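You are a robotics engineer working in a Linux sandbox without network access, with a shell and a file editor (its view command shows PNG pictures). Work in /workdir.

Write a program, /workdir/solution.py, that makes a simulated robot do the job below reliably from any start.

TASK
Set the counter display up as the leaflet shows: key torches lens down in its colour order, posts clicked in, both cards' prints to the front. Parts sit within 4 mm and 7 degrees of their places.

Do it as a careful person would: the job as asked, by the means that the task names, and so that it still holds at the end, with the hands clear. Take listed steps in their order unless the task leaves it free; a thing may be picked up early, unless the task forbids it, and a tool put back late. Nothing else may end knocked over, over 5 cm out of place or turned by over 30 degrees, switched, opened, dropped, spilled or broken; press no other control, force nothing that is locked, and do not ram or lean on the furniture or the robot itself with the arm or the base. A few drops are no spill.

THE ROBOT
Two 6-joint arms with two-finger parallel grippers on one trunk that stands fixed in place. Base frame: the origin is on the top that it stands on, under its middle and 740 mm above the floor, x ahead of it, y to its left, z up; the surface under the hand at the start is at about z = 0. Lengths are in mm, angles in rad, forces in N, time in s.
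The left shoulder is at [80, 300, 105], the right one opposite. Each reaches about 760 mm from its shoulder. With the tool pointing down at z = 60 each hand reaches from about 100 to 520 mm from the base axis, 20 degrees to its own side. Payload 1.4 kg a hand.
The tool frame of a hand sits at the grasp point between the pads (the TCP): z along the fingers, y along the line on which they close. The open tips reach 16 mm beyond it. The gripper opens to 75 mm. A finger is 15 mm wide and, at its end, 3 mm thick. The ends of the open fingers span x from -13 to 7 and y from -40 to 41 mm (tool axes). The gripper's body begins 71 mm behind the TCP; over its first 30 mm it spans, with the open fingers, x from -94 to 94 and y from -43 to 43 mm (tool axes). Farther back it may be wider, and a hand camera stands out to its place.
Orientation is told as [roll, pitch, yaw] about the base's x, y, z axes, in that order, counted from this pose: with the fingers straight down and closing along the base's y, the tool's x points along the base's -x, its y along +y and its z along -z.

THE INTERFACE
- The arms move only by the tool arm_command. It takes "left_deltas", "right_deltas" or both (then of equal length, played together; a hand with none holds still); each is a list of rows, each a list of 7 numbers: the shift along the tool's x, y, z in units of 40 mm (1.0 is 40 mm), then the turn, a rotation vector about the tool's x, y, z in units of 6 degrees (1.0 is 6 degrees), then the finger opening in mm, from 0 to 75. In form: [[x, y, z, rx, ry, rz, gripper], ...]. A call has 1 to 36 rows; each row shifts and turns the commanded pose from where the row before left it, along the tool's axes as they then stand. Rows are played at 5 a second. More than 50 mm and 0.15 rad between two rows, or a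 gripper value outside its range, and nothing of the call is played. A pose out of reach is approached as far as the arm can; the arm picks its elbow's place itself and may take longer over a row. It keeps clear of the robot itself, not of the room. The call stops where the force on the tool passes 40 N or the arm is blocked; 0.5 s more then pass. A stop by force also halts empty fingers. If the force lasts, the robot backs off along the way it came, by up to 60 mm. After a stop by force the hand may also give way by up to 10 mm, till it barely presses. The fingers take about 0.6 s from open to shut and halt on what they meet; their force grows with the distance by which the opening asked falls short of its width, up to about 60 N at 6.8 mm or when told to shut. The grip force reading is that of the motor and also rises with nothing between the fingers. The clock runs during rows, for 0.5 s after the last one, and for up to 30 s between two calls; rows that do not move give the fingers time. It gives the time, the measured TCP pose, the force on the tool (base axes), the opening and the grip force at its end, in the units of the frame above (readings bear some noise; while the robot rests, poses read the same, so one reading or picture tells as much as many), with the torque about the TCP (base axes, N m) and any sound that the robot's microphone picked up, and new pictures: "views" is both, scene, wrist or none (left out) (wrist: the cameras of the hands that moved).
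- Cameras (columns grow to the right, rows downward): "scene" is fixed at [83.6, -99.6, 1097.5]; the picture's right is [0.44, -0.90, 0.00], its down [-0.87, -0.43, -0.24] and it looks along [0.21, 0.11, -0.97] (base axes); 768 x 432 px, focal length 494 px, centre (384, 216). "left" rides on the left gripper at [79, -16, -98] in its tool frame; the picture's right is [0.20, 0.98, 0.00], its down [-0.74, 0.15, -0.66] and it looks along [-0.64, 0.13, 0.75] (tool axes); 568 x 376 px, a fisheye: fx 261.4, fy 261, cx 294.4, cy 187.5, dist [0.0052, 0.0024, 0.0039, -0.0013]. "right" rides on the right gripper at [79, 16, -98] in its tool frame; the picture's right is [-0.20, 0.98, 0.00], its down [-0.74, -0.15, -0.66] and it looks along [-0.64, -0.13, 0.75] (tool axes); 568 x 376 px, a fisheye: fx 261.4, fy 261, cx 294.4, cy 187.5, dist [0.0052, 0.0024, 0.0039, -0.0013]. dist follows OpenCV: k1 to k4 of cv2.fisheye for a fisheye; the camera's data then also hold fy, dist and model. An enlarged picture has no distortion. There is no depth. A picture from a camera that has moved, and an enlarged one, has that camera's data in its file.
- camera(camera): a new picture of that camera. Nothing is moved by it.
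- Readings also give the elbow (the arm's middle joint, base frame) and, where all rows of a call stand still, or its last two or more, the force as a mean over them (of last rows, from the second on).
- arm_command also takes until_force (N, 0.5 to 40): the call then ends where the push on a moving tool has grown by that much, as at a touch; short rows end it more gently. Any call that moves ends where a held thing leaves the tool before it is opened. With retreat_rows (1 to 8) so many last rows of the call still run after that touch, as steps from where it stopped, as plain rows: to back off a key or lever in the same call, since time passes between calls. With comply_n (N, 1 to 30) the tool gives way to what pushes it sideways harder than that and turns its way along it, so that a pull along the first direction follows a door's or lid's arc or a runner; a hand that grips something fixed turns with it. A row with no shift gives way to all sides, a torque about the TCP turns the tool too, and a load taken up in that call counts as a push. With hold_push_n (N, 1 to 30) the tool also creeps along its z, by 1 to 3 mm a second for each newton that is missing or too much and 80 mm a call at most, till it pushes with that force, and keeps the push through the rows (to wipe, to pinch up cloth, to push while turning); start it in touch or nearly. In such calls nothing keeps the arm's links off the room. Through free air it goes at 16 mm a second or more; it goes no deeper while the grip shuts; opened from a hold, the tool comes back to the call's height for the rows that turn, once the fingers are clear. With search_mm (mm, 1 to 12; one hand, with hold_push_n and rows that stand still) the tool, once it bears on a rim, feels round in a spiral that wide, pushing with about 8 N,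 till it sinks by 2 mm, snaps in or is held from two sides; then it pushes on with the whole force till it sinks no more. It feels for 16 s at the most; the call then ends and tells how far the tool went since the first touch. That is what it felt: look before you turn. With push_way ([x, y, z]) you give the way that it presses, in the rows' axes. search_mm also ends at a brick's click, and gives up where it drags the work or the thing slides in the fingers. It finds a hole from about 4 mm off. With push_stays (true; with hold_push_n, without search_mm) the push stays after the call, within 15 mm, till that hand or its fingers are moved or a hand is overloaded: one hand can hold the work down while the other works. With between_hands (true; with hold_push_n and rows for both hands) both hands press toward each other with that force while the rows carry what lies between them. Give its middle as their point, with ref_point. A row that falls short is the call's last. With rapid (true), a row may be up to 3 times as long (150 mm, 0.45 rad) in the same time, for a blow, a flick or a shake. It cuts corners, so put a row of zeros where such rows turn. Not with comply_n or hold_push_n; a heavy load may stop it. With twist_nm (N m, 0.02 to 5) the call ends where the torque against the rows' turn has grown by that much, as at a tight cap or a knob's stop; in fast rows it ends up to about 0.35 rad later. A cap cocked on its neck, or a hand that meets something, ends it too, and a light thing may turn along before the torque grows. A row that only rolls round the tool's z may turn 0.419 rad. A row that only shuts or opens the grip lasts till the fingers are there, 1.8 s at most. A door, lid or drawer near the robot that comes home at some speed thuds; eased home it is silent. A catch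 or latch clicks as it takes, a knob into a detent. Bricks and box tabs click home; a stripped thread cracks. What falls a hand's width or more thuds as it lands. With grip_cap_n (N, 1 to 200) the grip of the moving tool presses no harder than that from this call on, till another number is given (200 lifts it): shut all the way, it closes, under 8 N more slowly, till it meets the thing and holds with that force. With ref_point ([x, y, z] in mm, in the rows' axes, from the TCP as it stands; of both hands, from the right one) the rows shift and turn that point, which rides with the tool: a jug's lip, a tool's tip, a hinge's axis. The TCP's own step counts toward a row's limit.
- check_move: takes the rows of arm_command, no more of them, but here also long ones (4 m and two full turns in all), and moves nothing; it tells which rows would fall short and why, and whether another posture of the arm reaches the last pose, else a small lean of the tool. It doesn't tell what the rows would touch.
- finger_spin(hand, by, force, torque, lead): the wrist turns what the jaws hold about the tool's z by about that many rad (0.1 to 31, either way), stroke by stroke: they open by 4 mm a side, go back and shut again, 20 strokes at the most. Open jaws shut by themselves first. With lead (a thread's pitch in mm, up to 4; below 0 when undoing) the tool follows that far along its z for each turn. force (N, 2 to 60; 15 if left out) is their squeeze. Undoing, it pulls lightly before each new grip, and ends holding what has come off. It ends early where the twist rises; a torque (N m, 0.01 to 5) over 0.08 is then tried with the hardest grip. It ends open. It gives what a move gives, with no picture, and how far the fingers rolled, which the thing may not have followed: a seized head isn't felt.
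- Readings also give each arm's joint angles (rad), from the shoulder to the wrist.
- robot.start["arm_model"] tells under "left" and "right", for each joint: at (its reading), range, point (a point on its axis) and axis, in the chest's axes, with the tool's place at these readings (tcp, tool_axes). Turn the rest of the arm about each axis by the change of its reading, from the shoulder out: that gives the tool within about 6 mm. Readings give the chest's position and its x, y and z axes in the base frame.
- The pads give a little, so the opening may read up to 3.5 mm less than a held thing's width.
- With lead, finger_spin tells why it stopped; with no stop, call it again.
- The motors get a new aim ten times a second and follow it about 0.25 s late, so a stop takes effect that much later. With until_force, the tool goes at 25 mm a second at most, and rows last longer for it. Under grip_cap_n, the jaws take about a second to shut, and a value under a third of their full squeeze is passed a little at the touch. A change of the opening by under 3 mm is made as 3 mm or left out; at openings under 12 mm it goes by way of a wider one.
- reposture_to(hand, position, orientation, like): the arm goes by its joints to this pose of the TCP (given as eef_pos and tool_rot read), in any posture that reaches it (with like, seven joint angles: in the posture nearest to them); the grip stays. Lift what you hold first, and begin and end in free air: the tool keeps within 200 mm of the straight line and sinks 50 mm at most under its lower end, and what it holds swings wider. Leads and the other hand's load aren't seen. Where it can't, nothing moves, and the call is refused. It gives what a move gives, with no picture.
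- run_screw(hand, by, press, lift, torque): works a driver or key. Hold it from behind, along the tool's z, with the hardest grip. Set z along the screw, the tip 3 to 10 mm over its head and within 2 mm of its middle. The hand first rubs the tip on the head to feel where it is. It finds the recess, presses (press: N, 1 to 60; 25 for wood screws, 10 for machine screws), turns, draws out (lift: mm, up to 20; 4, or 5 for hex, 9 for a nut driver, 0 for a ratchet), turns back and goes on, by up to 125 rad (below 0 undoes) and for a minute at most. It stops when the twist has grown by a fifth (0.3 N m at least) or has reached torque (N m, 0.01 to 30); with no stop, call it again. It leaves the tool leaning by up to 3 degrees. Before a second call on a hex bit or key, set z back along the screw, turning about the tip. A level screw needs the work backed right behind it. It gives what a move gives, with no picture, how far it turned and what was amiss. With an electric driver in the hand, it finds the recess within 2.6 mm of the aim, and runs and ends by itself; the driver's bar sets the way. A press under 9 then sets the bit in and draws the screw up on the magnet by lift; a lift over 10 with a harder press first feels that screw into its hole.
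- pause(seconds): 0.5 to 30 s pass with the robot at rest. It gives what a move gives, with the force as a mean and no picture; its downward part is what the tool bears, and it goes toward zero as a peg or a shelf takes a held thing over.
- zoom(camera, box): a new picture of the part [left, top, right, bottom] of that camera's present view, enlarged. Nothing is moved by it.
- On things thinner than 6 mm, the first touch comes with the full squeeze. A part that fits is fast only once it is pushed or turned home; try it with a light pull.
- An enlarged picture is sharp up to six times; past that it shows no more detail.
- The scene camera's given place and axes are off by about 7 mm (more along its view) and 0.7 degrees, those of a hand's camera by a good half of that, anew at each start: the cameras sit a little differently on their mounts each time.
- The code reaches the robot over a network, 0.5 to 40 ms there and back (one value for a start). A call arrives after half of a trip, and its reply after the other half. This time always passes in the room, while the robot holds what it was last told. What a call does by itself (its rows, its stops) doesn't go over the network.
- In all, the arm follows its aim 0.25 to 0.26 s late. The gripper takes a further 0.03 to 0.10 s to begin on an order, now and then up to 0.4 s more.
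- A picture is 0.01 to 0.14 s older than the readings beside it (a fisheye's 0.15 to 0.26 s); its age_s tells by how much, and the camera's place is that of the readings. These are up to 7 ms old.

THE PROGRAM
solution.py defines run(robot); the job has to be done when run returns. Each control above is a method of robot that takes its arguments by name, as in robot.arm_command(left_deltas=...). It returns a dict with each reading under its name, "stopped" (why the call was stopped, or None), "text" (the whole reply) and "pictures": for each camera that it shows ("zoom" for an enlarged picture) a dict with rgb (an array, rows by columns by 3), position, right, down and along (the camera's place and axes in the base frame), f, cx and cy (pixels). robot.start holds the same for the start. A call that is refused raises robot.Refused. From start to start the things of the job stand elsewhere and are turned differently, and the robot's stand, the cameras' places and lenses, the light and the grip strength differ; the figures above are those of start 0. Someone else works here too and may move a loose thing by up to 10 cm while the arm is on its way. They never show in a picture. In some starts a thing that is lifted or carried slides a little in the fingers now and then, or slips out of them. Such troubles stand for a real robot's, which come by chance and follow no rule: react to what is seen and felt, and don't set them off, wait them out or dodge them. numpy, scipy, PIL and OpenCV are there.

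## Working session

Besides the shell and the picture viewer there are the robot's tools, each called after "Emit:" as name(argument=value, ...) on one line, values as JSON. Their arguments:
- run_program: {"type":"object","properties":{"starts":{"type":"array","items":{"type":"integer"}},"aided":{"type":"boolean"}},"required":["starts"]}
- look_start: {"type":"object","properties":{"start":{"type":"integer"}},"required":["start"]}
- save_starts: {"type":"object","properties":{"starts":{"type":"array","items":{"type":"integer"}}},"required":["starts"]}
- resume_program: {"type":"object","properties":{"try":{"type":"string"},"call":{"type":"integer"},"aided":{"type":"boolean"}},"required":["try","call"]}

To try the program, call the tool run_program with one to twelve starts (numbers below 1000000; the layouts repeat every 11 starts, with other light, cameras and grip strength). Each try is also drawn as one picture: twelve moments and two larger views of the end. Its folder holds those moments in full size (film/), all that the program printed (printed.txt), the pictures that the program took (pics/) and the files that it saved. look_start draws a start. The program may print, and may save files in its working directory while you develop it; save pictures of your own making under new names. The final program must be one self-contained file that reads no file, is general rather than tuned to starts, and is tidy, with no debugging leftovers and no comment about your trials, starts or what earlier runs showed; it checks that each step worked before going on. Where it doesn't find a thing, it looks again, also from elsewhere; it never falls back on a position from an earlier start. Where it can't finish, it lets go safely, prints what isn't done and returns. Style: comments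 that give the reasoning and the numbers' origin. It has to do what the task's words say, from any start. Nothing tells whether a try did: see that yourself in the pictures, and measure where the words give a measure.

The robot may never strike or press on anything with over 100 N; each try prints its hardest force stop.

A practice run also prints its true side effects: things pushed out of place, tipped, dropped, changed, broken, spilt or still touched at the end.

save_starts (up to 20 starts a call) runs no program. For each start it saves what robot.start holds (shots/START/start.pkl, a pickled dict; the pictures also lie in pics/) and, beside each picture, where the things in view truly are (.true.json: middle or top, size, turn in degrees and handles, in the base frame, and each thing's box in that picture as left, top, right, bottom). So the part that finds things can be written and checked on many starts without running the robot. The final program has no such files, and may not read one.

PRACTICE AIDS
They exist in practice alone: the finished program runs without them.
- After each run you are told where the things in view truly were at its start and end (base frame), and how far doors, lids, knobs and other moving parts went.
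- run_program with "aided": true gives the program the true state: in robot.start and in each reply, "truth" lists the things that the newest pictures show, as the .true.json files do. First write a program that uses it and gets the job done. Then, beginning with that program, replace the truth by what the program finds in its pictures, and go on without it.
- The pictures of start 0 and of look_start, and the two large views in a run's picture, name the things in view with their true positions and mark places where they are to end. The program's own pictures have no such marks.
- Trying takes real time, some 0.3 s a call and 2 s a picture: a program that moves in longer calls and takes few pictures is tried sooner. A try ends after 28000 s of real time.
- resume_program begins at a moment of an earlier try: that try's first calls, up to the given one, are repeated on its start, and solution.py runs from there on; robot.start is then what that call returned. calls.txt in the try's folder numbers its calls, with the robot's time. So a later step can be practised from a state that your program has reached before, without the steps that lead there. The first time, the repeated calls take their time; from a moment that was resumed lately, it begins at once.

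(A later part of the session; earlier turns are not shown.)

```bash
cd /workdir && cat src/j_skill.py
```

```text
# ----------------------------------------------------------------------------
# Taking, handing over and setting in
# ----------------------------------------------------------------------------
def novelty(along, used):
    """How much some ways of looking differ from those already used, up to 1."""
    return np.min([np.ones(len(along))] + [norm(along - way, axis=1) for way in used], 0)


class Worker(Cell):
    def confirm(self, hand, thing):
        """Looks whether a thing, and what it stands on, is still where the plan has it."""
        loose, before = thing.stack[0], thing.pose
        if self.in_sight(hand, loose) > 0.15:
            group = [member for member in self.group(loose) if not member.shape.smooth or member is loose]
            view = self.close_view(hand, group, 20)
            # If one of the parts on it is amiss, it still shows by itself.
            if not (self.follow(view, group) or len(group) > 1 and self.follow(view, [loose])):
                if loose.parent is None:
                    self.lose(loose)
                raise Trouble(f"the {loose.name} is not where it was")
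        distance, angle = apart(before, thing.pose)
        if distance > 15 or angle > 12 * DEG:
            raise Trouble(f"the {loose.name} has moved")

    def look_over(self, things, least=0.0):
        """Looks from ever new places till each thing is made out where it should be, three times at the most.
        One that was twice in sight and never made out counts as lost. Returns those that were made out."""
        looks, made_out, used = dict.fromkeys(things, 0), set(), []

        def favour(along):
            # The display's rows and the cards show best from the front or the back.
            frontal = np.abs(along @ things[0].stack[0].pose[:3, 1]) if things[0].seat else 0.5
            return (0.5 + frontal) * novelty(along, used)

        for _ in range(8):
            pending = [thing for thing in looks if looks[thing] < 3]
            if not pending:
                break
            points = np.array([(*thing.centre[:2], apply(thing.pose, thing.shape.box)[:, 2].max()) for thing in pending])
            hand = self.move_to_see(self.free_hands(), points, np.ones(len(points)), (170, 380), favour)
            used.append(hand.camera.pose[:3, 2])
            if things[0].seat:
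                self.confirm(hand, things[0].stack[0])
            for thing in pending:
                # A card that is seen edge on tells nothing, nor does a part that is far off.
                sides, sight = np.ptp(thing.shape.box, axis=0), hand.camera.pose[:3, 3] - thing.centre
                breadth = np.abs(unit(sight) @ thing.pose[:3, :3]) @ (sides.min() / sides)
                if self.in_sight(hand, thing) > 0.35 and breadth > 0.25 and norm(sight) < 520:
                    looks[thing] += 1
                    if self.follow(self.close_view(hand, [thing]), [thing], least):
                        made_out.add(thing)
                        looks[thing] += 3 * (thing.seat is None or all(np.less(thing.seat.miss(thing), (3, 5 * DEG))))
        missing = [thing for thing in things if looks[thing] > 1 and thing not in made_out]
        for thing in missing:
            thing.fell |= thing.seat is not None
            self.lose(thing)
        if missing:
            raise Trouble("not seen in its place: " + ", ".join(thing.name for thing in missing))
        return made_out

    def tell_ends(self, thing):
        """The outline of a post or a card is much the same either way up, so after a fall a hand looks at a side
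        that has the groove or the print. Tells whether the thing is the other way round than it was believed."""
        flip, used = shift(z=thing.shape.box[-1, 2]) @ turn(y=np.pi), []

        def favour(along):
            return np.max([-along @ thing.pose[:3, :3] @ front for front in thing.kind.fronts], 0) * novelty(along, used) - 0.2

        while thing.fell and thing.kind.fronts and len(used) < 3:
            points = apply(thing.pose, thing.shape.centre + 0.7 * (thing.shape.box - thing.shape.centre))
            try:
                hand = self.move_to_see(self.free_hands(), points, np.ones(len(points)), (150, 400), favour)
            except NoWay:
                break
            used.append(hand.camera.pose[:3, 2])
            view, matches = self.close_view(hand, [thing], 20), []
            for _ in range(2):
                P = self.belief.P.copy()
                for frame in (thing, self.left, self.right):
                    frame.doubt(P, 1)
                matches.append(Fit(view, [thing], P).seek().match)
                thing.turn_over(flip)
            # The right way round it meets 0.85 of its edges or more, the wrong way 0.15 to 0.4 fewer.
            if max(matches) > 0.75 and np.ptp(matches) > 0.1:
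                if matches[1] > matches[0]:
                    thing.turn_over(flip)
                return matches[1] > matches[0]
        return False

    def find(self, things, failures):
        """Seeks those that are not known. What has fallen may lie in so many ways that it has to show in a second
        view too; if it does not, it is sought on round where it fell."""
        fallen = {thing: self.lost[thing] for thing in things if thing.fell and not thing.known}
        self.search(things, hands_first=failures % 2 == 0 and failures > 0)
        for thing, zone in fallen.items():
            with contextlib.suppress(Trouble):
                self.tell_ends(thing)
                if self.look_over([thing], BEYOND_CHANCE - 0.1 - 0.04 * failures):
                    continue
            thing.found, self.lost[thing] = False, zone
            raise Trouble(f"what was taken for the {thing.name} does not show in a second view")

    def look_in_hand(self, hand):
        return self.follow(self.close_view(hand, [hand.held]), [hand.held])

    def grip(self, hand, thing, grasp):
        """Comes to a grasp in stages, with a look at each, and shuts the fingers on the thing."""
        (tool, width, opening, _), seat = grasp, thing.seat
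        q, obstacles = hand.posture(thing.pose @ tool)[None], Obstacles(self.fixed_blocks() + self.thing_blocks([thing]))
        opening = max((opening, released(width)), key=lambda opening: min(hand.clearance(q, obstacles, opening, True)[0], 3))
        way = hand.way_out(thing.pose @ tool, opening)
        hand.travel(hand.posture(moved(thing.pose @ tool, way)), opening)
        self.confirm(hand, thing)
        hand.settle(moved(thing.pose @ tool, 0.5 * way), 1.5)
        view = self.close_view(hand, [thing])
        if not self.follow(view, thing.stack):
            self.confirm(hand, thing)
        if len(thing.stack) > 1:
            self.follow(view, [thing])
        edgewise = thing.kind in (HEADER, PRICE) and width > 10
        try:
            # In free air a hand misses by 6 mm at the first go and by 2 mm at the second.
            for _ in range(2):
                hand.settle(thing.pose @ tool, 0.8, tries=2)
                if apart(hand.pose, thing.pose @ tool)[0] > 6:
                    raise Trouble(f"the fingers meet something on their way to the {thing.name}")
            if edgewise:
                # A card's edges are thinner than the heights are known, so the fingertips go down on what it lies on.
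                hand.glide(thing.pose @ shift(y=5 * np.sign(tool[1, 2]) - apply(tool, TIP * Z)[1]) @ tool, pace=3, free=False)
            slip = to_vector(inv(hand.pose) @ thing.pose @ tool)
            # A card is pinched only lightly from edge to edge, lest it buckle.
            hand.jaws(0, 18 if edgewise else thing.kind.squeeze)
            # The pads give, so the opening reads up to 3.5 mm under the width.
            if not max(width - 5, 0.6) < hand.opening < width + 2.5:
                raise Trouble(f"the fingers shut to {hand.opening:.0f} mm on the {thing.name}, not to {width:.0f} mm")
        except Trouble:
            # Fingers that stayed round the thing would take it along unawares.
            hand.droop[:] = 0
            hand.glide(hand.pose, free=False)
            hand.jaws(opening)
            hand.glide(moved(hand.pose, way))
            if self.other(hand).held is not thing:
                # A neighbour may have rolled or been moved into the way.
                near = [other for other in self.things if other.found and other.parent is None and norm(other.centre - thing.centre) < 150]
                self.look_over([thing] + [other for other in near if other is not thing and other.kind not in (LEAFLET, RACK, BASE)])
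            raise
        self.origins.setdefault(thing, thing.pose)
        # The pads have centred the thing and turned it flat against them.
        thing.put(hand.pose @ from_vector(slip * (1, 0, 1, 0, 1, 0)) @ inv(tool), SLID / 3, SLID, hand, hand.pose)
        hand.held, hand.held_width, hand.failures, hand.seats = thing, hand.opening, 0, {seat} - {None}

    def take(self, hand, thing, grasp):
        rise = thing.seat.depth + 15 if thing.seat else 30
        self.grip(hand, thing, grasp)
        hand.glide(moved(hand.pose, rise * Z), pace=8)
        self.look_in_hand(hand)

    def let_go(self, hand):
        """Opens and draws back. The command is first set to where the hand is, so that it does not spring."""
        opening = released(hand.held_width + 1)
        hand.held = None
        hand.glide(hand.pose, free=False)
        hand.jaws(opening)
        hand.back_out()

    def hand_over(self, giver, pose, grasp):
        thing = giver.held
        giver.travel(giver.posture(pose @ inv(thing.local)))
        self.look_in_hand(giver)
        giver.settle(pose @ inv(thing.local), 2)
        taker = self.other(giver)
        self.grip(taker, thing, grasp)
        self.let_go(giver)
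        self.look_in_hand(taker)

    def second_eye(self, hand, points, final, rays):
        """Brings the other hand's camera to look across these rays of sight, along which depth is judged poorly.
        Failing that, the scene camera (None) may have a free view."""

        def favour(along):
            # A white part shows better against the table than against the wall.
            across = np.min([norm(np.cross(along, ray), axis=1) for ray in rays], 0)
            return (across - 0.3) * (1 - 0.6 * along[:, 2].clip(-0.4, 0))

        for distances in ((170, 340), (340, 560)):
            try:
                return [self.move_to_see([self.other(hand)], points, np.ones(len(points)), distances, favour, hand.blocks(final))]
            except NoWay:
                continue
        return [None] if self.in_sight(None, hand.held) > 0.5 else []

    def sight(self, eyes, thing, seat, points):
        """Pictures that show a thing and its seat together. For each in which the thing is made out, tells by
        how much it corrected the thing's place over the seat."""
        corrections = []
        for eye in eyes:
            before = inv(seat.pose) @ thing.pose
            view = self.view(eye, np.vstack([points, apply(thing.pose, thing.shape.box)]))
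            self.follow(view, seat.parent.stack + list(seat.guides))
            if self.follow(view, [thing]):
                corrections.append(apart(before, inv(seat.pose) @ thing.pose)[0])
        return corrections

    def lower(self, hand, seat, twin, eyes, points, offset):
        """Lines the held thing up over the seat's mouth and lowers it. Tells whether it went all the way down."""
        thing = hand.held

        def tool(height, aside=np.zeros(3)):
            return moved(seat.pose @ shift(*offset, height) @ twin @ inv(thing.local), aside)

        def left():
            return (inv(seat.pose) @ thing.pose)[2, 3]

        for look, (gap, near) in enumerate([(6, 1.2)] + 3 * [(3, 0.6)]):
            hand.settle(tool(seat.depth + gap), near, thing.local[:3, 3])
            corrections = self.sight(eyes, thing, seat, points)
            if not corrections:
                raise Trouble(f"the {thing.name} can't be made out in the hand")
            if look and max(corrections) < 3:
                break
        else:
            raise Trouble(f"the pictures disagree on where the {thing.name} is")
        hand.settle(tool(seat.depth + 2), 0.5, thing.local[:3, 3])
        for height in np.arange(seat.depth - 6, 0, -15):
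            hand.glide(tool(height), pace=5, free=False)
            if left() > height + 5:
                return False
        # The soft arm presses with some 0.4 N for each mm of overshoot; a small circle helps the chamfers.
        for over, radius in ((2, 0), (5, 0), (5, 1.5)):
            for angle in range(0, 361 if radius else 1, 90):
                hand.glide(tool(-over, radius * level(angle)), pace=5, free=False)
                if left() < seat.catch + 1.3:
                    return True
        # What has passed the mouth this far has met the bottom, and was believed a little too high.
        return left() < seat.catch + min(4, 0.3 * seat.depth)

    def set_in(self, hand, seat, twin):
        thing = hand.held
        hand.seats.add(seat)
        hovers = hand.posture(moved(seat.pose @ twin @ inv(thing.local), np.outer(seat.depth + np.array([40, 30, 20, 12]), Z)))
        hand.travel(hovers[np.minimum(leeway(hovers), 0.08).argmax()])
        self.confirm(hand, seat.parent)
        self.look_in_hand(hand)
        if self.tell_ends(thing):
            raise Trouble(f"the {thing.name} is upside down in the hand")
        (x, y, _), top = thing.shape.box[-1], seat.depth
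        points = apply(seat.pose, box((-x - 12, x + 12), (-y - 12, y + 12), (top - 5, top + 15)))
        hand.settle(seat.pose @ shift(z=top + 10) @ twin @ inv(thing.local), 2, thing.local[:3, 3])
        mouth = apply(seat.pose, box((-x, 0, x), (-y, 0, y), (top + 2, top + 15)))
        rays, self.snapped = [unit(mouth.mean(0) - hand.camera.pose[:3, 3])], False
        hand.failures += 1  # till it lets go
        # The chamfers catch 2 mm. A miss is first looked at from elsewhere, then tried beside the place shown.
        for offset in [(0, 0), (0, 0)] + [(2.5, 0), (0, 2.5), (-2.5, 0), (0, -2.5)] * (hand.failures > 1):
            if not any(offset):
                eyes = self.second_eye(hand, mouth, hand.posture(seat.pose @ twin @ inv(thing.local)), rays) + [hand]
                rays.append(unit(mouth.mean(0) - self.other(hand).camera.pose[:3, 3]))
            went_in = False
            try:
                went_in = self.lower(hand, seat, twin, eyes, points, offset)
            finally:
                if not (went_in or hand.emptied()):
                    hand.glide(moved(hand.pose, (top + 8 - (inv(seat.pose) @ thing.pose)[2, 3]) * Z), pace=6, free=False)
            if went_in:
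                break
        else:
            raise Trouble(f"the {thing.name} does not go into its seat")
        self.release_in(hand, seat)
        if not self.sight(eyes, thing, seat, points):
            self.look_over([thing])

    def release_in(self, hand, seat):
        """Presses the held thing home if the seat has a catch, and leaves it there."""
        thing = hand.held
        if seat.catch:
            self.press_home(hand, seat)
        seat.receive(thing)
        self.let_go(hand)

    def press_home(self, hand, seat):
        """Presses ever harder till the catch is heard. Friction takes a fifth, so the last try is just under 40 N."""
        q, point = hand.q.copy(), hand.held.centre
        hand.jaws(0, 60)
        with contextlib.suppress(Trouble):
            # The robot keeps the arms apart by their commands, which lie far off while one presses.
            hand.make_room(np.array([hand.pressing(q, point, force) for force in (20, 30, 40)]), hand.opening)
        with contextlib.suppress(Trouble):
            for force in np.unique(np.minimum((16, 24, 32, 40, 46), hand.strength(q, point))):
                if not self.snapped:
                    hand.press(q, point, force)
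        seat.clicked = self.snapped
        with contextlib.suppress(Trouble):
            hand.press(q, point, 2)

    def press_anew(self, thing, whim):
        """Takes a part that has not clicked in by the grasp in which a hand presses hardest."""
        plan, seat = Plan(self, thing, whim), thing.seat
        costs = {hand: plan.picking(hand) + 3 * plan.weakness(hand, [thing.pose])[0] for hand in self.hands.values()}
        hand = min(costs, key=lambda hand: costs[hand].min())
        if np.isinf(costs[hand].min()):
            raise NoWay(f"no grasp reaches the {thing.name}")
        self.snapped = False
        self.grip(hand, thing, plan.grasps[costs[hand].argmin()])
        self.release_in(hand, seat)

    def lay_down(self, hand, pose):
        thing = hand.held
        hand.travel(hand.posture(moved(pose @ inv(thing.local), 35 * Z)))
        self.look_in_hand(hand)
        hand.settle(moved(pose @ inv(thing.local), 6 * Z), 1.5)
        self.put_down(hand, pose)

    def put_down(self, hand, pose):
        thing = hand.held
        hand.glide(moved(pose @ inv(thing.local), -2.5 * Z), pace=4, free=False)
        thing.put(on_table(*thing.pose[:2, 3], yaw_of(thing.pose @ inv(pose))) @ shift(*-pose[:2, 3]) @ pose, NUDGED, NUDGED)
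        self.let_go(hand)
        self.confirm(hand, thing)

    def fell_into(self, seat, thing):
        """Looks whether a thing that was lost over a seat sits in it."""
        if norm((thing.pose - seat.pose)[:2, 3]) < 120:
            seat.receive(thing)
            with contextlib.suppress(Trouble):
                if thing in self.look_over([thing]) and all(np.less(seat.miss(thing), (5, 12 * DEG))):
                    # A step that rides on its seat's low rim looks much like one that sits in it, so it is set in anew.
                    thing.seat = None if thing.kind in STEPS else seat
                    return True
        return False

    def recover(self, trouble):
        """After a trouble: what a hand has lost is sought round that place, but first in a seat right under it."""
        print(f"{trouble}; trying again")
        for hand in self.hands.values():
            hand.doubt(self.belief.P, 0.0 if isinstance(trouble, NoWay) else 0.5)
            if hand.held is not None and hand.emptied():
                thing, hand.held = hand.held, None
                thing.fell = True
                # It may still hang on the shut fingers, as a step does when they get in between its cups.
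                with contextlib.suppress(Trouble):
                    hand.jaws(released(hand.held_width))
                if not any(self.fell_into(seat, thing) for seat in hand.seats):
                    self.lose(thing)

    def put_all_down(self):
        """Lays whatever a hand holds on the nearest free place."""
        for hand in self.hands.values():
            thing = hand.held
            if thing is None:
                continue
            rests = self.random.choice(thing.kind.rests, 1200)
            x, y, yaw = self.random.normal(size=(3, 1200)) * self.random.uniform(0, 1, 1200) * [[150], [200], [1.5]]
            # If the fingertips reach beyond its underside, it has to drop the last few mm.
            drops = self.random.choice((0, 0, 0, 5, 12), 1200)
            poses = on_table(thing.pose[0, 3] + x, thing.pose[1, 3] + y, yaw_of(thing.pose @ inv(rests)) + yaw) @ rests
            poses = moved(poses, np.outer(drops, Z))
            plan = Plan(self, thing)
            costs = plan.leaving(hand, poses)[:, -1] + shortfall(room(thing.kind, poses, plan.blocks), 3, 30)
            costs += np.hypot(x, y) / 50 + np.abs(yaw) + 3 * drops - 5 * rests[:, 2, :3] @ thing.pose[2, :3]
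            if not np.isfinite(costs.min()):
                raise NoWay(f"no place to lay the {thing.name} down")
            self.lay_down(hand, poses[costs.argmin()])

    def start_afresh(self, thing):
        """A part that keeps failing may not lie in the hand as it is believed to: it is laid down and made out anew.
        One that can't be taken where it fell may not be there at all, so it is sought elsewhere first."""
        if thing.parent is None:
            self.mirages.append((thing.kind, thing.centre))
        with contextlib.suppress(Trouble):
            self.put_all_down()
            thing.fell = True
            self.lose(thing)

    def bring(self, thing, seat):
        """Takes one planned step after another, till the thing is seen to sit in its seat."""
        troubles = 0
        for step_count in range(40):
            try:
                self.find([part for part in self.things if not part.found], troubles)
                # What has clicked in, or carries other parts, or is shut in by them, is not taken out again.
                bound = seat.clicked or any(len(self.group(part)) > 1 for part in (thing, *seat.guides))
                if seat.holds(thing, 3, 5) or (thing.seat is seat and bound):
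                    return
                if thing.seat is seat and seat.catch:
                    self.tell_ends(thing)
                if thing.seat is seat and seat.catch and thing.pose[2, 2] > 0:
                    self.press_anew(thing, 0.7 * step_count)
                    continue
                hand, step, *details = Plan(self, thing, 0.7 * troubles).next_step(seat)
                if step == "take":
                    self.take(hand, thing, *details)
                else:
                    {"set in": self.set_in, "hand over": self.hand_over, "lay down": self.lay_down}[step](hand, *details)
            except Trouble as trouble:
                troubles += 1
                self.recover(trouble)
                if troubles == 15:
                    break
                # A card is hard to get off the table again.
                held, loose = isinstance(thing.parent, Hand), thing.found and thing.parent is None
                if troubles % 5 == 0 and (held and thing.kind not in (HEADER, PRICE) or loose and thing.fell):
                    self.start_afresh(thing)
        raise Trouble(f"the {thing.name} could not be brought to its place")

    def level_way(self, hand, thing, tool, goal):
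        """The height and poses by which a tray goes to a goal: it slides if it can, else it goes low over the parts."""
        obstacles = Obstacles(self.fixed_blocks() + self.thing_blocks([thing]), -np.inf)
        line = hand.frames_at(np.linspace(*hand.posture(np.array([thing.pose, goal]) @ tool), 25))[6] @ inv(tool)
        line = on_table(line[:, 0, 3], line[:, 1, 3], yaw_of(line))
        outward = np.sin(np.linspace(0, np.pi, 25))[:, None] * unit((line[:, :3, 3] - hand.local[:3, 3]) * (1, 1, 0))
        # The rack is held far from its centre of mass, so it can only slide. The way may bow round what is in it.
        for bow, height in itertools.product((0, -50, 50, -100), (0, 48, 72) if thing.kind is BASE else (0,)):
            way = moved(line, bow * outward)
            q = hand.posture(moved(way @ tool, height * Z))
            if leeway(q).min() > 0.02:
                gaps, ramp = hand.clearance(q, obstacles, 30, load=apply(inv(tool), thing.kind.points)), np.arange(25) / 2 - 1
                # Close to an end the way needs no more room than the end itself has.
                if (gaps > np.clip(np.minimum(gaps[0] + ramp, gaps[-1] + ramp[::-1]), 3 + height / 6, 8 + height / 6)).all():
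                    return height, way
        return None

    def best_move(self, thing, poses, costs, whim):
        """The cheapest move to one of these poses: (cost, hand, grasp, goal, level way or None)."""
        plan, best = Plan(self, thing, whim), (np.inf, None, None, None, None)
        poses, costs = poses[np.isfinite(costs)], costs[np.isfinite(costs)]
        for hand in self.hands.values():
            picking = plan.picking(hand)
            plan.costs[hand][np.isinf(picking)] = np.inf
            total, barred = picking + plan.leaving(hand, poses) + costs[:, None], np.zeros(len(picking))
            for _ in range(min(60, np.isfinite(total).sum())):
                # A grasp whose ways turn out to be barred gives place to the others.
                k, g = np.unravel_index((total + 0.2 * barred).argmin(), total.shape)
                cost, total[k, g] = total[k, g], np.inf
                if cost >= best[0]:
                    break
                if thing.kind not in (BASE, RACK):
                    best = (cost, hand, plan.grasps[g], poses[k], None)
                elif (way := self.level_way(hand, thing, plan.tools[g], poses[k])) and cost + way[0] / 50 < best[0]:
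                    best = (cost + way[0] / 50, hand, plan.grasps[g], poses[k], way)
                barred[g] += 1
        return best

    def move(self, thing, hand, grasp, goal, level_way):
        if hand is None:
            raise NoWay(f"no way to move the {thing.name}")
        if level_way is None:
            self.take(hand, thing, grasp)
            self.lay_down(hand, goal)
            return
        height, way = level_way
        self.other(hand).park()
        self.grip(hand, thing, grasp)
        if height:
            hand.settle(moved(way[0] @ inv(thing.local), height * Z), 3, tries=3)
            self.look_in_hand(hand)
        hand.trace(hand.posture(moved(way @ inv(thing.local), (height + 1) * Z)))
        hand.settle(moved(goal @ inv(thing.local), (height > 0) * 10 * Z), 4, tries=2)
        hand.droop[:] = 0
        self.put_down(hand, goal)

    def clear_away(self, thing, wanted, whim):
        """Lays a part elsewhere, turned much as it is, since the blocks in wanted need its place."""
        x, y, yaw = self.random.uniform((130, self.side_wall + 150, -0.6), (480, self.far_left - 100, 0.6), (1200, 3)).T
        poses = on_table(x, y, yaw) @ shift(*-thing.centre[:2]) @ thing.pose
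        costs = shortfall(room(thing.kind, poses, self.fixed_blocks() + self.thing_blocks([thing])), 20, 55)
        costs += shortfall(room(thing.kind, poses, wanted), 60, 110) + np.hypot(x - thing.centre[0], y - thing.centre[1]) / 150
        self.move(thing, *self.best_move(thing, poses, costs, whim)[1:])
```

```bash
cd /workdir && cat src/k_job.py && cat src/_head.py
```

```text
# ----------------------------------------------------------------------------
# The job
# ----------------------------------------------------------------------------
class Job(Worker):
    def __init__(self, robot):
        super().__init__(robot)
        self.leaflet, self.rack, self.base = self.add(LEAFLET), self.add(RACK), self.add(BASE)
        self.tall_step, self.low_step = self.add(TALL_STEP), self.add(LOW_STEP)
        self.torches = [self.add(kind) for kind in 2 * list(TORCHES.values())]
        self.caps = [self.add(CAP), self.add(CAP)]
        self.posts, self.header, self.price = [self.add(POST), self.add(POST)], self.add(HEADER), self.add(PRICE)
        for thing, x, y, depth in ((self.posts[0], -100, 0, 20), (self.posts[1], 100, 0, 20), (self.header, 0, 52, 14), (self.price, 0, 0, 10)):
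            # The posts stand upright on their feet; a card may lean by 5 degrees in its slot.
            foot, leaning = shift(x, y, RACK_TOP), np.array([1, 1, 1, 1 if x else 2, 1, 1])
            thing.put(foot, spread(0.3, 0.05, 0.4, 0.2) * leaning, spread(0.5, 0.3, 1.3, 0.5) * leaning, self.rack, foot)
            thing.seat = Seat(self.rack, thing.home, depth)
        self.order, self.places = None, []

    def survey(self):
        for hand in self.hands.values():
            hand.rise()
            self.calibrate(hand)
            hand.park()
        loose = [thing for thing in self.things if thing.parent is None]
        unsure = [self.low_step, self.tall_step] + self.torches + self.caps
        self.find_all(loose)
        # An arm's errors come apart only in views from several postures.
        for hand in 2 * [self.left, self.right]:
            points = np.array([thing.centre for thing in loose])
            with contextlib.suppress(NoWay):
                self.move_to_see([hand], points, self.random.uniform(0.2, 1, len(loose)), (220, 380))
                self.take_bearings(hand, 3)
        # A print may pass for a small part when it is seen from one place, but hardly from a second one.
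        for _ in range(3):
            with contextlib.suppress(Trouble):
                self.look_over(unsure)
            unsure = [thing for thing in unsure if not thing.known]
            self.mirages += [(thing.kind, thing.centre) for thing in unsure]
            self.find_all(loose)
        self.mirages.clear()

    def find_all(self, things):
        self.search(things)
        # Other work begins some way to the left of the job's things.
        self.far_left = max(self.leaflet.centre[1] + 420, max(thing.centre[1] for thing in things) + 130)

    def read_leaflet(self):
        readings, hand = [], None
        for attempt in range(12):
            order = colour_order(self.close_view(hand, [Fixture(LEAFLET.sketch, self.leaflet.pose)], 25), self.leaflet)
            if order and order in readings:
                self.order = order
                self.places = self.seats()
                return
            readings.append(order)
            if attempt % 4 == 3:
                self.lose(self.leaflet)
                self.search([self.leaflet])
            points, inward = apply(self.leaflet.pose, LEAFLET_DISCS), (self.leaflet.pose @ LEAFLET_LEAN)[:3, 1]
            with contextlib.suppress(NoWay):
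                hand = self.move_to_see(self.hands.values(), points, np.ones(8), (200, 450), lambda along: along @ inward)
                self.wide_view(hand)
        raise Trouble("the leaflet's colours could not be read twice alike")

    def base_costs(self, poses, foot, small):
        """What the base costs at these poses: for the work of the arm with that foot, and for want of room.

        An arm reaches all seats well with the base 320 mm off and turned 65 degrees from facing it: the fingers
        have to lean along the header card to get high enough, and the wrist leans outward much better than aside."""
        out = poses[:, :3, 3] - foot
        facing = np.arccos((unit(out) * poses[:, :3, 1]).sum(1).clip(-1, 1)) / DEG
        work = ((norm(out, axis=1) - 320) / 40) ** 2 + ((facing - 65) / 12) ** 2
        work += ((-np.sign(foot[1]) * np.arctan2(out[:, 1], out[:, 0]) / DEG - 20) / 25) ** 2
        # The hand leans toward the same end of the header card at the rack as at the base.
        at_rack = unit(self.rack.pose[:3, 3] - foot) @ self.rack.pose[:3, 0]
        work += 20 * np.minimum(0, (unit(out) * poses[:, :3, 0]).sum(1) * at_rack) ** 2
        # The hand needs room round the display. A part nearer than 40 mm is cleared away, at a price.
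        crowding = shortfall(room(BASE, poses, self.thing_blocks([self.base] + small)), 25, 130)
        crowding += shortfall(room(BASE, poses, self.fixed_blocks()), 15, 50)
        gaps = np.array([room(BASE, poses, thing.blocks()) for thing in small])
        return work, crowding + np.minimum(shortfall(gaps, 40, 75), 4).sum(0)

    def place_base(self):
        """Brings the base to a good place for the arm that is nearer to the rack."""
        foot = min((hand.local[:3, 3] for hand in self.hands.values()), key=lambda foot: norm(foot - self.rack.centre))
        random, n = self.random, 1500
        reach, bearing = random.normal(325, 50, n), -np.sign(foot[1]) * random.uniform(-20, 75, n) * DEG
        yaws = bearing + (random.choice((-1, 1), n) * random.normal(65, 16, n) - 90) * DEG
        places = on_table(foot[0] + reach * np.cos(bearing), foot[1] + reach * np.sin(bearing), yaws)
        small = [self.low_step, self.tall_step] + self.torches + self.caps
        for attempt in range(12):
            try:
                self.put_all_down()
                self.search([self.base] + small)
                work, crowding = self.base_costs(places, foot, small)
                # One grasp may not turn the base far enough, so a place may also serve as a stage on the way.
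                onward = np.where(np.cos(yaws[:, None] - yaws) > 0.6, work + crowding, np.inf).min(1) + 4 + attempt
                costs = np.minimum(work + crowding, onward + crowding / 2)
                cost, *move = self.best_move(self.base, places, costs, 0.2 * attempt)
                stay = not cost < np.sum(self.base_costs(self.base.pose[None], foot, small)) - 1.5 - 0.5 * attempt
                goal = self.base.pose if stay else move[2]
                in_the_way = [thing for thing in small if room(BASE, goal[None], thing.blocks())[0] < 40]
                if in_the_way:
                    self.clear_away(random.choice(in_the_way), placed(goal, BASE.blocks), 0.2 * attempt)
                elif stay:
                    return
                else:
                    self.move(self.base, *move)
            except Trouble as trouble:
                self.recover(trouble)

    def seats(self):
        """The seats in the leaflet's order, each with the parts that fit it."""
        # The low step goes first: beside the tall one there would be no room for a finger.
        seats = [(Seat(self.base, shift(0, y, BASE_TOP), 4.8), [step]) for step, y in ((self.low_step, -29.1), (self.tall_step, 20.9))]
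        for (step, x), colour in zip(itertools.product((self.tall_step, self.low_step), CUPS), self.order):
            seats.append((Seat(step, shift(x, 0, step.shape.box[-1, 2] - CUP_DEPTH), CUP_DEPTH),
                          [torch for torch in self.torches if torch.kind is TORCHES[colour]]))
        sockets = [Seat(self.base, shift(x, 59.05, BASE_TOP), 20, catch=2) for x in (-100, 100)]
        seats += [(socket, [post]) for socket, post in zip(sockets, self.posts)]
        seats.append((Seat(self.base, shift(0, 59.05, BASE_TOP + GROOVE_FOOT), POST_LENGTH - GROOVE_FOOT, self.posts), [self.header]))
        seats += [(Seat(post, shift(z=POST_LENGTH - CAP_DEPTH), CAP_DEPTH), self.caps) for post in self.posts]
        return seats + [(Seat(self.base, shift(0, -63.2, BASE_TOP), 9.7), [self.price])]

    def fill(self, seat, parts):
        free = [part for part in parts if part.seat is seat] or [part for part in parts if part.seat is None or part.parent is self.rack]
        part = min(free, key=lambda part: norm(part.centre - seat.pose[:3, 3]) - 1000 * isinstance(part.parent, Hand))
        if part in (self.header, self.price) and part.parent is self.rack:
            self.draw_rack_near()
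        self.bring(part, seat)

    def draw_rack_near(self):
        """A card is taken with the fingers in its plane, which shortens the reach; if need be the rack is drawn nearer."""
        seats = {parts[0]: seat for seat, parts in self.places if parts[0] in (self.header, self.price)}
        for attempt in range(5):
            try:
                self.put_all_down()
                self.search([self.rack])
                x, y, yaw = self.random.normal((-50, 0, 0), (50, 50, 0.35), (800, 3)).T
                places = shift(*self.rack.pose[:2, 3]) @ on_table(x, y, yaw) @ turn(z=yaw_of(self.rack.pose))
                costs = np.zeros(len(places) + 1)
                for other in [other for other in seats if other.parent is self.rack]:
                    plan = Plan(self, other, without=[self.rack])
                    plan.aim_for(seats[other])
                    poses = np.array([self.rack.pose, *places]) @ other.local
                    # A grasp in which the card can't be set in still leaves the dearer way by the other hand.
                    costs += np.min([(plan.taking(hand, poses) + np.minimum(plan.finish[hand], 25)).min(1)
                                     for hand in self.hands.values()], 0)
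                if costs[0] < min(costs.min() + 5, 14 + 8 * attempt):
                    break
                gaps = room(RACK, places, self.fixed_blocks() + self.thing_blocks([self.rack]))
                costs = costs[1:] + shortfall(gaps, 12, 50) + np.hypot(x, y) / 50 + np.abs(yaw) * 3
                self.move(self.rack, *self.best_move(self.rack, places, costs, 0.7 * attempt)[1:])
            except Trouble as trouble:
                self.recover(trouble)

    def return_rack(self):
        if self.rack not in self.origins:
            return
        home = self.origins[self.rack]
        for attempt in range(6):
            try:
                self.put_all_down()
                self.search([self.rack])
                distance, angle = apart(self.rack.pose, home)
                if distance < 25 and angle < 12 * DEG:
                    return
                x, y, yaw = self.random.normal(0, (8, 8, 0.05), (100, 3)).T
                self.move(self.rack, *self.best_move(self.rack, home @ on_table(x, y, yaw), np.hypot(x, y) / 5, 0.7 * attempt)[1:])
            except Trouble as trouble:
                self.recover(trouble)
        raise Trouble("the rack is not back in its place")

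    def undone(self, places, distance=4, angle=7):
        return [parts[0].name for seat, parts in places if not any(seat.holds(part, distance, angle) for part in parts)]

    def complete(self, places):
        """Fills the seats in their order, then looks them all over, since a finger may have brushed an earlier part."""
        for _ in range(4):
            for seat, parts in places:
                self.fill(seat, parts)
            try:
                self.look_over([part for seat, parts in places for part in parts if part.seat is seat])
                if not self.undone(places, 3, 5):
                    return
            except Trouble as trouble:
                self.recover(trouble)

    def work(self):
        self.survey()
        self.read_leaflet()
        self.place_base()
        # The steps are looked over while they can still be taken, and the torches before the posts bar the way to them.
        self.complete(self.places[:2])
        self.complete(self.places[:10])
        try:
            for seat, parts in self.places[10:]:
                self.fill(seat, parts)
        finally:
            self.return_rack()
        self.complete(self.places)

    def withdraw(self):
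        """Leaves both hands empty and clear of the work."""
        for hand in self.hands.values():
            hand.rest[2] = 1.5  # with the forearm raised so, the fingers end 170 mm higher than the display
        for step in (self.put_all_down, self.left.park, self.right.park):
            for _ in range(3):
                try:
                    step()
                    break
                except Trouble as trouble:
                    self.recover(trouble)


def run(robot):
    job = Job(robot)
    try:
        job.work()
    except Trouble as trouble:
        print(f"Stopped: {trouble}.")
    job.withdraw()
    undone = job.undone(job.places) if job.places else ["all parts"]
    print("Not in place: " + ", ".join(undone) if undone else "The display is set up.")
"""Sets up the counter display of key torches with two soft, loosely calibrated arms.

The seats leave about 2 mm of play, while the arms and cameras are off by 5 to 15 mm. So the program keeps one
joint belief about the errors of the arms, the cameras and every part, and corrects it by fitting the parts' known
shapes to the edges in enlarged pictures. What counts in the end is always a picture that shows a part and its seat
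together.

The job: find all things, read the colour order off the leaflet, bring the base to where an arm reaches all its
seats, and fill the seats in the leaflet's order. For each part the next step (take, hand over, lay down, set in) is
planned anew from where the part is now believed to be, so the same code also mends a slip or a part that was moved.
Lengths are in mm, angles in rad, forces in N.
"""
```

```bash
cd /workdir && cat runs/047_start2011/printed.txt | tail -30; grep -n "tell\|price" runs/047_start2011/log.txt | tail -60 | cut -c1-220
```

```text
Not in place: green torch, purple torch, red torch, yellow torch, red torch, yellow torch, green torch, purple torch, cap, cap
real 1267 s; misses 0.4/0 0.3/0 0.1/0 0.0/0 0.2/0 1.5/2
541:[180 c406 1035s] > take left price card
542:[180 c406 1035s] > grip left price card
543:[181 c409 1041s]   fit left price card match 0.89 surprise 24 n 427 moved 10.9/1.0
544:[181 c409 1042s]   fit left price card match 0.89 surprise 6 n 428 moved 11.0/0.8
546:[182 c411 1044s]   fit left price card match 0.89 surprise 2 n 427 moved 1.6/0.2
551:[183 c417 1050s]   fit left price card match 0.80 surprise 0 n 285 moved 0.6/0.7
552:[183 c417 1051s]   fit left price card match 0.81 surprise 0 n 286 moved 0.6/0.8
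554:[183 c417 1051s] PLAN price card left hand over cost 8.8 at (417 -37 41 | 78 -9 73) 
556:[184 c419 1057s]   fit left price card match 0.91 surprise 0 n 287 moved 0.2/0.1
557:[184 c419 1057s] > grip right price card
558:[185 c421 1062s]   fit right price card match 0.95 surprise 4 n 336 moved 5.8/0.5
560:[186 c423 1064s]   fit right price card match 0.97 surprise 2 n 273 moved 1.3/0.4
565:[187 c429 1071s]   fit right price card match 0.71 surprise 4 n 250 moved 2.5/0.7
566:[187 c429 1071s]   fit right price card match 0.72 surprise 1 n 247 moved 2.5/0.5
567:[187 c429 1072s]   fit right price card match 0.71 surprise 0 n 236 moved 1.8/4.6
569:[187 c429 1072s] PLAN price card right set in cost 2.6 at (249 90 155 | 41 7 -4) 
573:[189 c432 1088s]   fit right price card match 0.81 surprise 1 n 234 moved 0.6/0.2
574:[189 c432 1089s]   fit right price card match 0.81 surprise 2 n 331 moved 1.7/1.2
582:[190 c435 1170s]   fit left price card match 0.77 surprise 2 n 242 moved 4.2/0.3
583:[190 c435 1171s]   fit left price card match 0.72 surprise 1 n 250 moved 4.0/1.0
584:[190 c435 1172s]   fit left price card match 0.71 surprise 0 n 258 moved 4.3/1.7
586:[191 c436 1175s]   fit right price card match 0.72 surprise 1 n 253 moved 0.5/0.0
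587:[191 c436 1175s]   fit right price card match 0.79 surprise 2 n 398 moved 2.1/1.1
588:[191 c436 1176s]   fit right price card match 0.79 surprise 0 n 395 moved 3.4/1.1
595:[192 c439 1181s]   fit left price card match 0.61 surprise 0 n 228 moved 0.3/0.1
596:[192 c439 1182s]   fit left price card match 0.64 surprise 2 n 249 moved 3.2/3.1
597:[192 c439 1182s]   fit left price card match 0.73 surprise 1 n 188 moved 6.3/6.0
600:[193 c440 1186s]   fit right price card match 0.81 surprise 6 n 405 moved 3.5/3.2
601:[193 c440 1186s]   fit right price card match 0.79 surprise 4 n 395 moved 3.6/3.8
602:[193 c440 1186s]   fit right price card match 0.78 surprise 1 n 392 moved 5.4/5.2
612:[194 c446 1194s]   fit left price card match 0.46 surprise 1 n 117 moved 1.8/0.2
613:[194 c446 1194s]   fit left price card match 0.49 surprise 1 n 133 moved 2.0/1.5
614:[194 c446 1195s]   fit left price card match 0.49 surprise 0 n 140 moved 4.6/6.8
615:[194 c446 1195s]   UNSEEN price card
617:[195 c447 1198s]   fit right price card match 0.80 surprise 2 n 420 moved 0.6/0.5
618:[195 c447 1198s]   fit right price card match 0.79 surprise 1 n 420 moved 1.1/2.5
619:[195 c447 1199s]   fit right price card match 0.90 surprise 6 n 266 moved 2.5/4.8
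634:[196 c456 1215s]   fit left price card match 0.64 surprise 2 n 339 moved 4.2/1.1
635:[196 c456 1215s]   fit left price card match 0.70 surprise 2 n 348 moved 5.0/2.3
636:[196 c456 1216s]   fit left price card match 0.68 surprise 1 n 359 moved 7.6/3.6
639:[197 c457 1220s]   fit right price card match 0.79 surprise 2 n 419 moved 0.6/0.2
640:[197 c457 1220s]   fit right price card match 0.80 surprise 1 n 431 moved 1.4/2.2
641:[197 c457 1221s]   fit right price card match 0.80 surprise 0 n 231 moved 1.5/2.3
650:[198 c463 1229s]   fit left price card match 0.67 surprise 2 n 289 moved 1.3/0.3
651:[198 c463 1230s]   fit left price card match 0.68 surprise 0 n 287 moved 1.6/1.1
652:[198 c463 1231s]   fit left price card match 0.68 surprise 1 n 298 moved 4.3/2.0
655:[199 c464 1234s]   fit right price card match 0.78 surprise 0 n 417 moved 0.1/0.1
656:[199 c464 1234s]   fit right price card match 0.85 surprise 1 n 263 moved 1.5/1.6
665:[200 c470 1241s]   fit left price card match 0.29 surprise 4 n 303 moved 1.2/0.2
666:[200 c470 1242s]   fit left price card match 0.65 surprise 1 n 305 moved 2.8/0.3
667:[200 c470 1243s]   fit left price card match 0.69 surprise 1 n 289 moved 4.1/1.4
671:[201 c471 1246s]   fit right price card match 0.66 surprise 4 n 392 moved 1.1/0.8
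672:[201 c471 1247s]   fit right price card match 0.81 surprise 1 n 389 moved 1.8/1.0
688:[202 c483 1260s]   fit left price card match 0.68 surprise 6 n 299 moved 3.9/0.4
689:[202 c483 1261s]   fit left price card match 0.66 surprise 1 n 300 moved 4.0/0.4
690:[202 c483 1261s]   fit left price card match 0.68 surprise 0 n 300 moved 4.2/0.4
693:[203 c484 1263s]   fit right price card match 0.65 surprise 2 n 151 moved 0.6/0.4
694:[203 c484 1263s]   fit right price card match 0.88 surprise 4 n 159 moved 2.7/2.2
696:[203 c484 1263s] DONE price card miss 1.5 2.1 vs truth [-4.9 -0.9 -1.2] yaw -179.9 tilt 179
720:[203 c486 1267s] price card True (177 -44 9 | -1 2 -96) vs truth [-4.9 -0.9 -1.2] yaw -179.9 tilt 179
```

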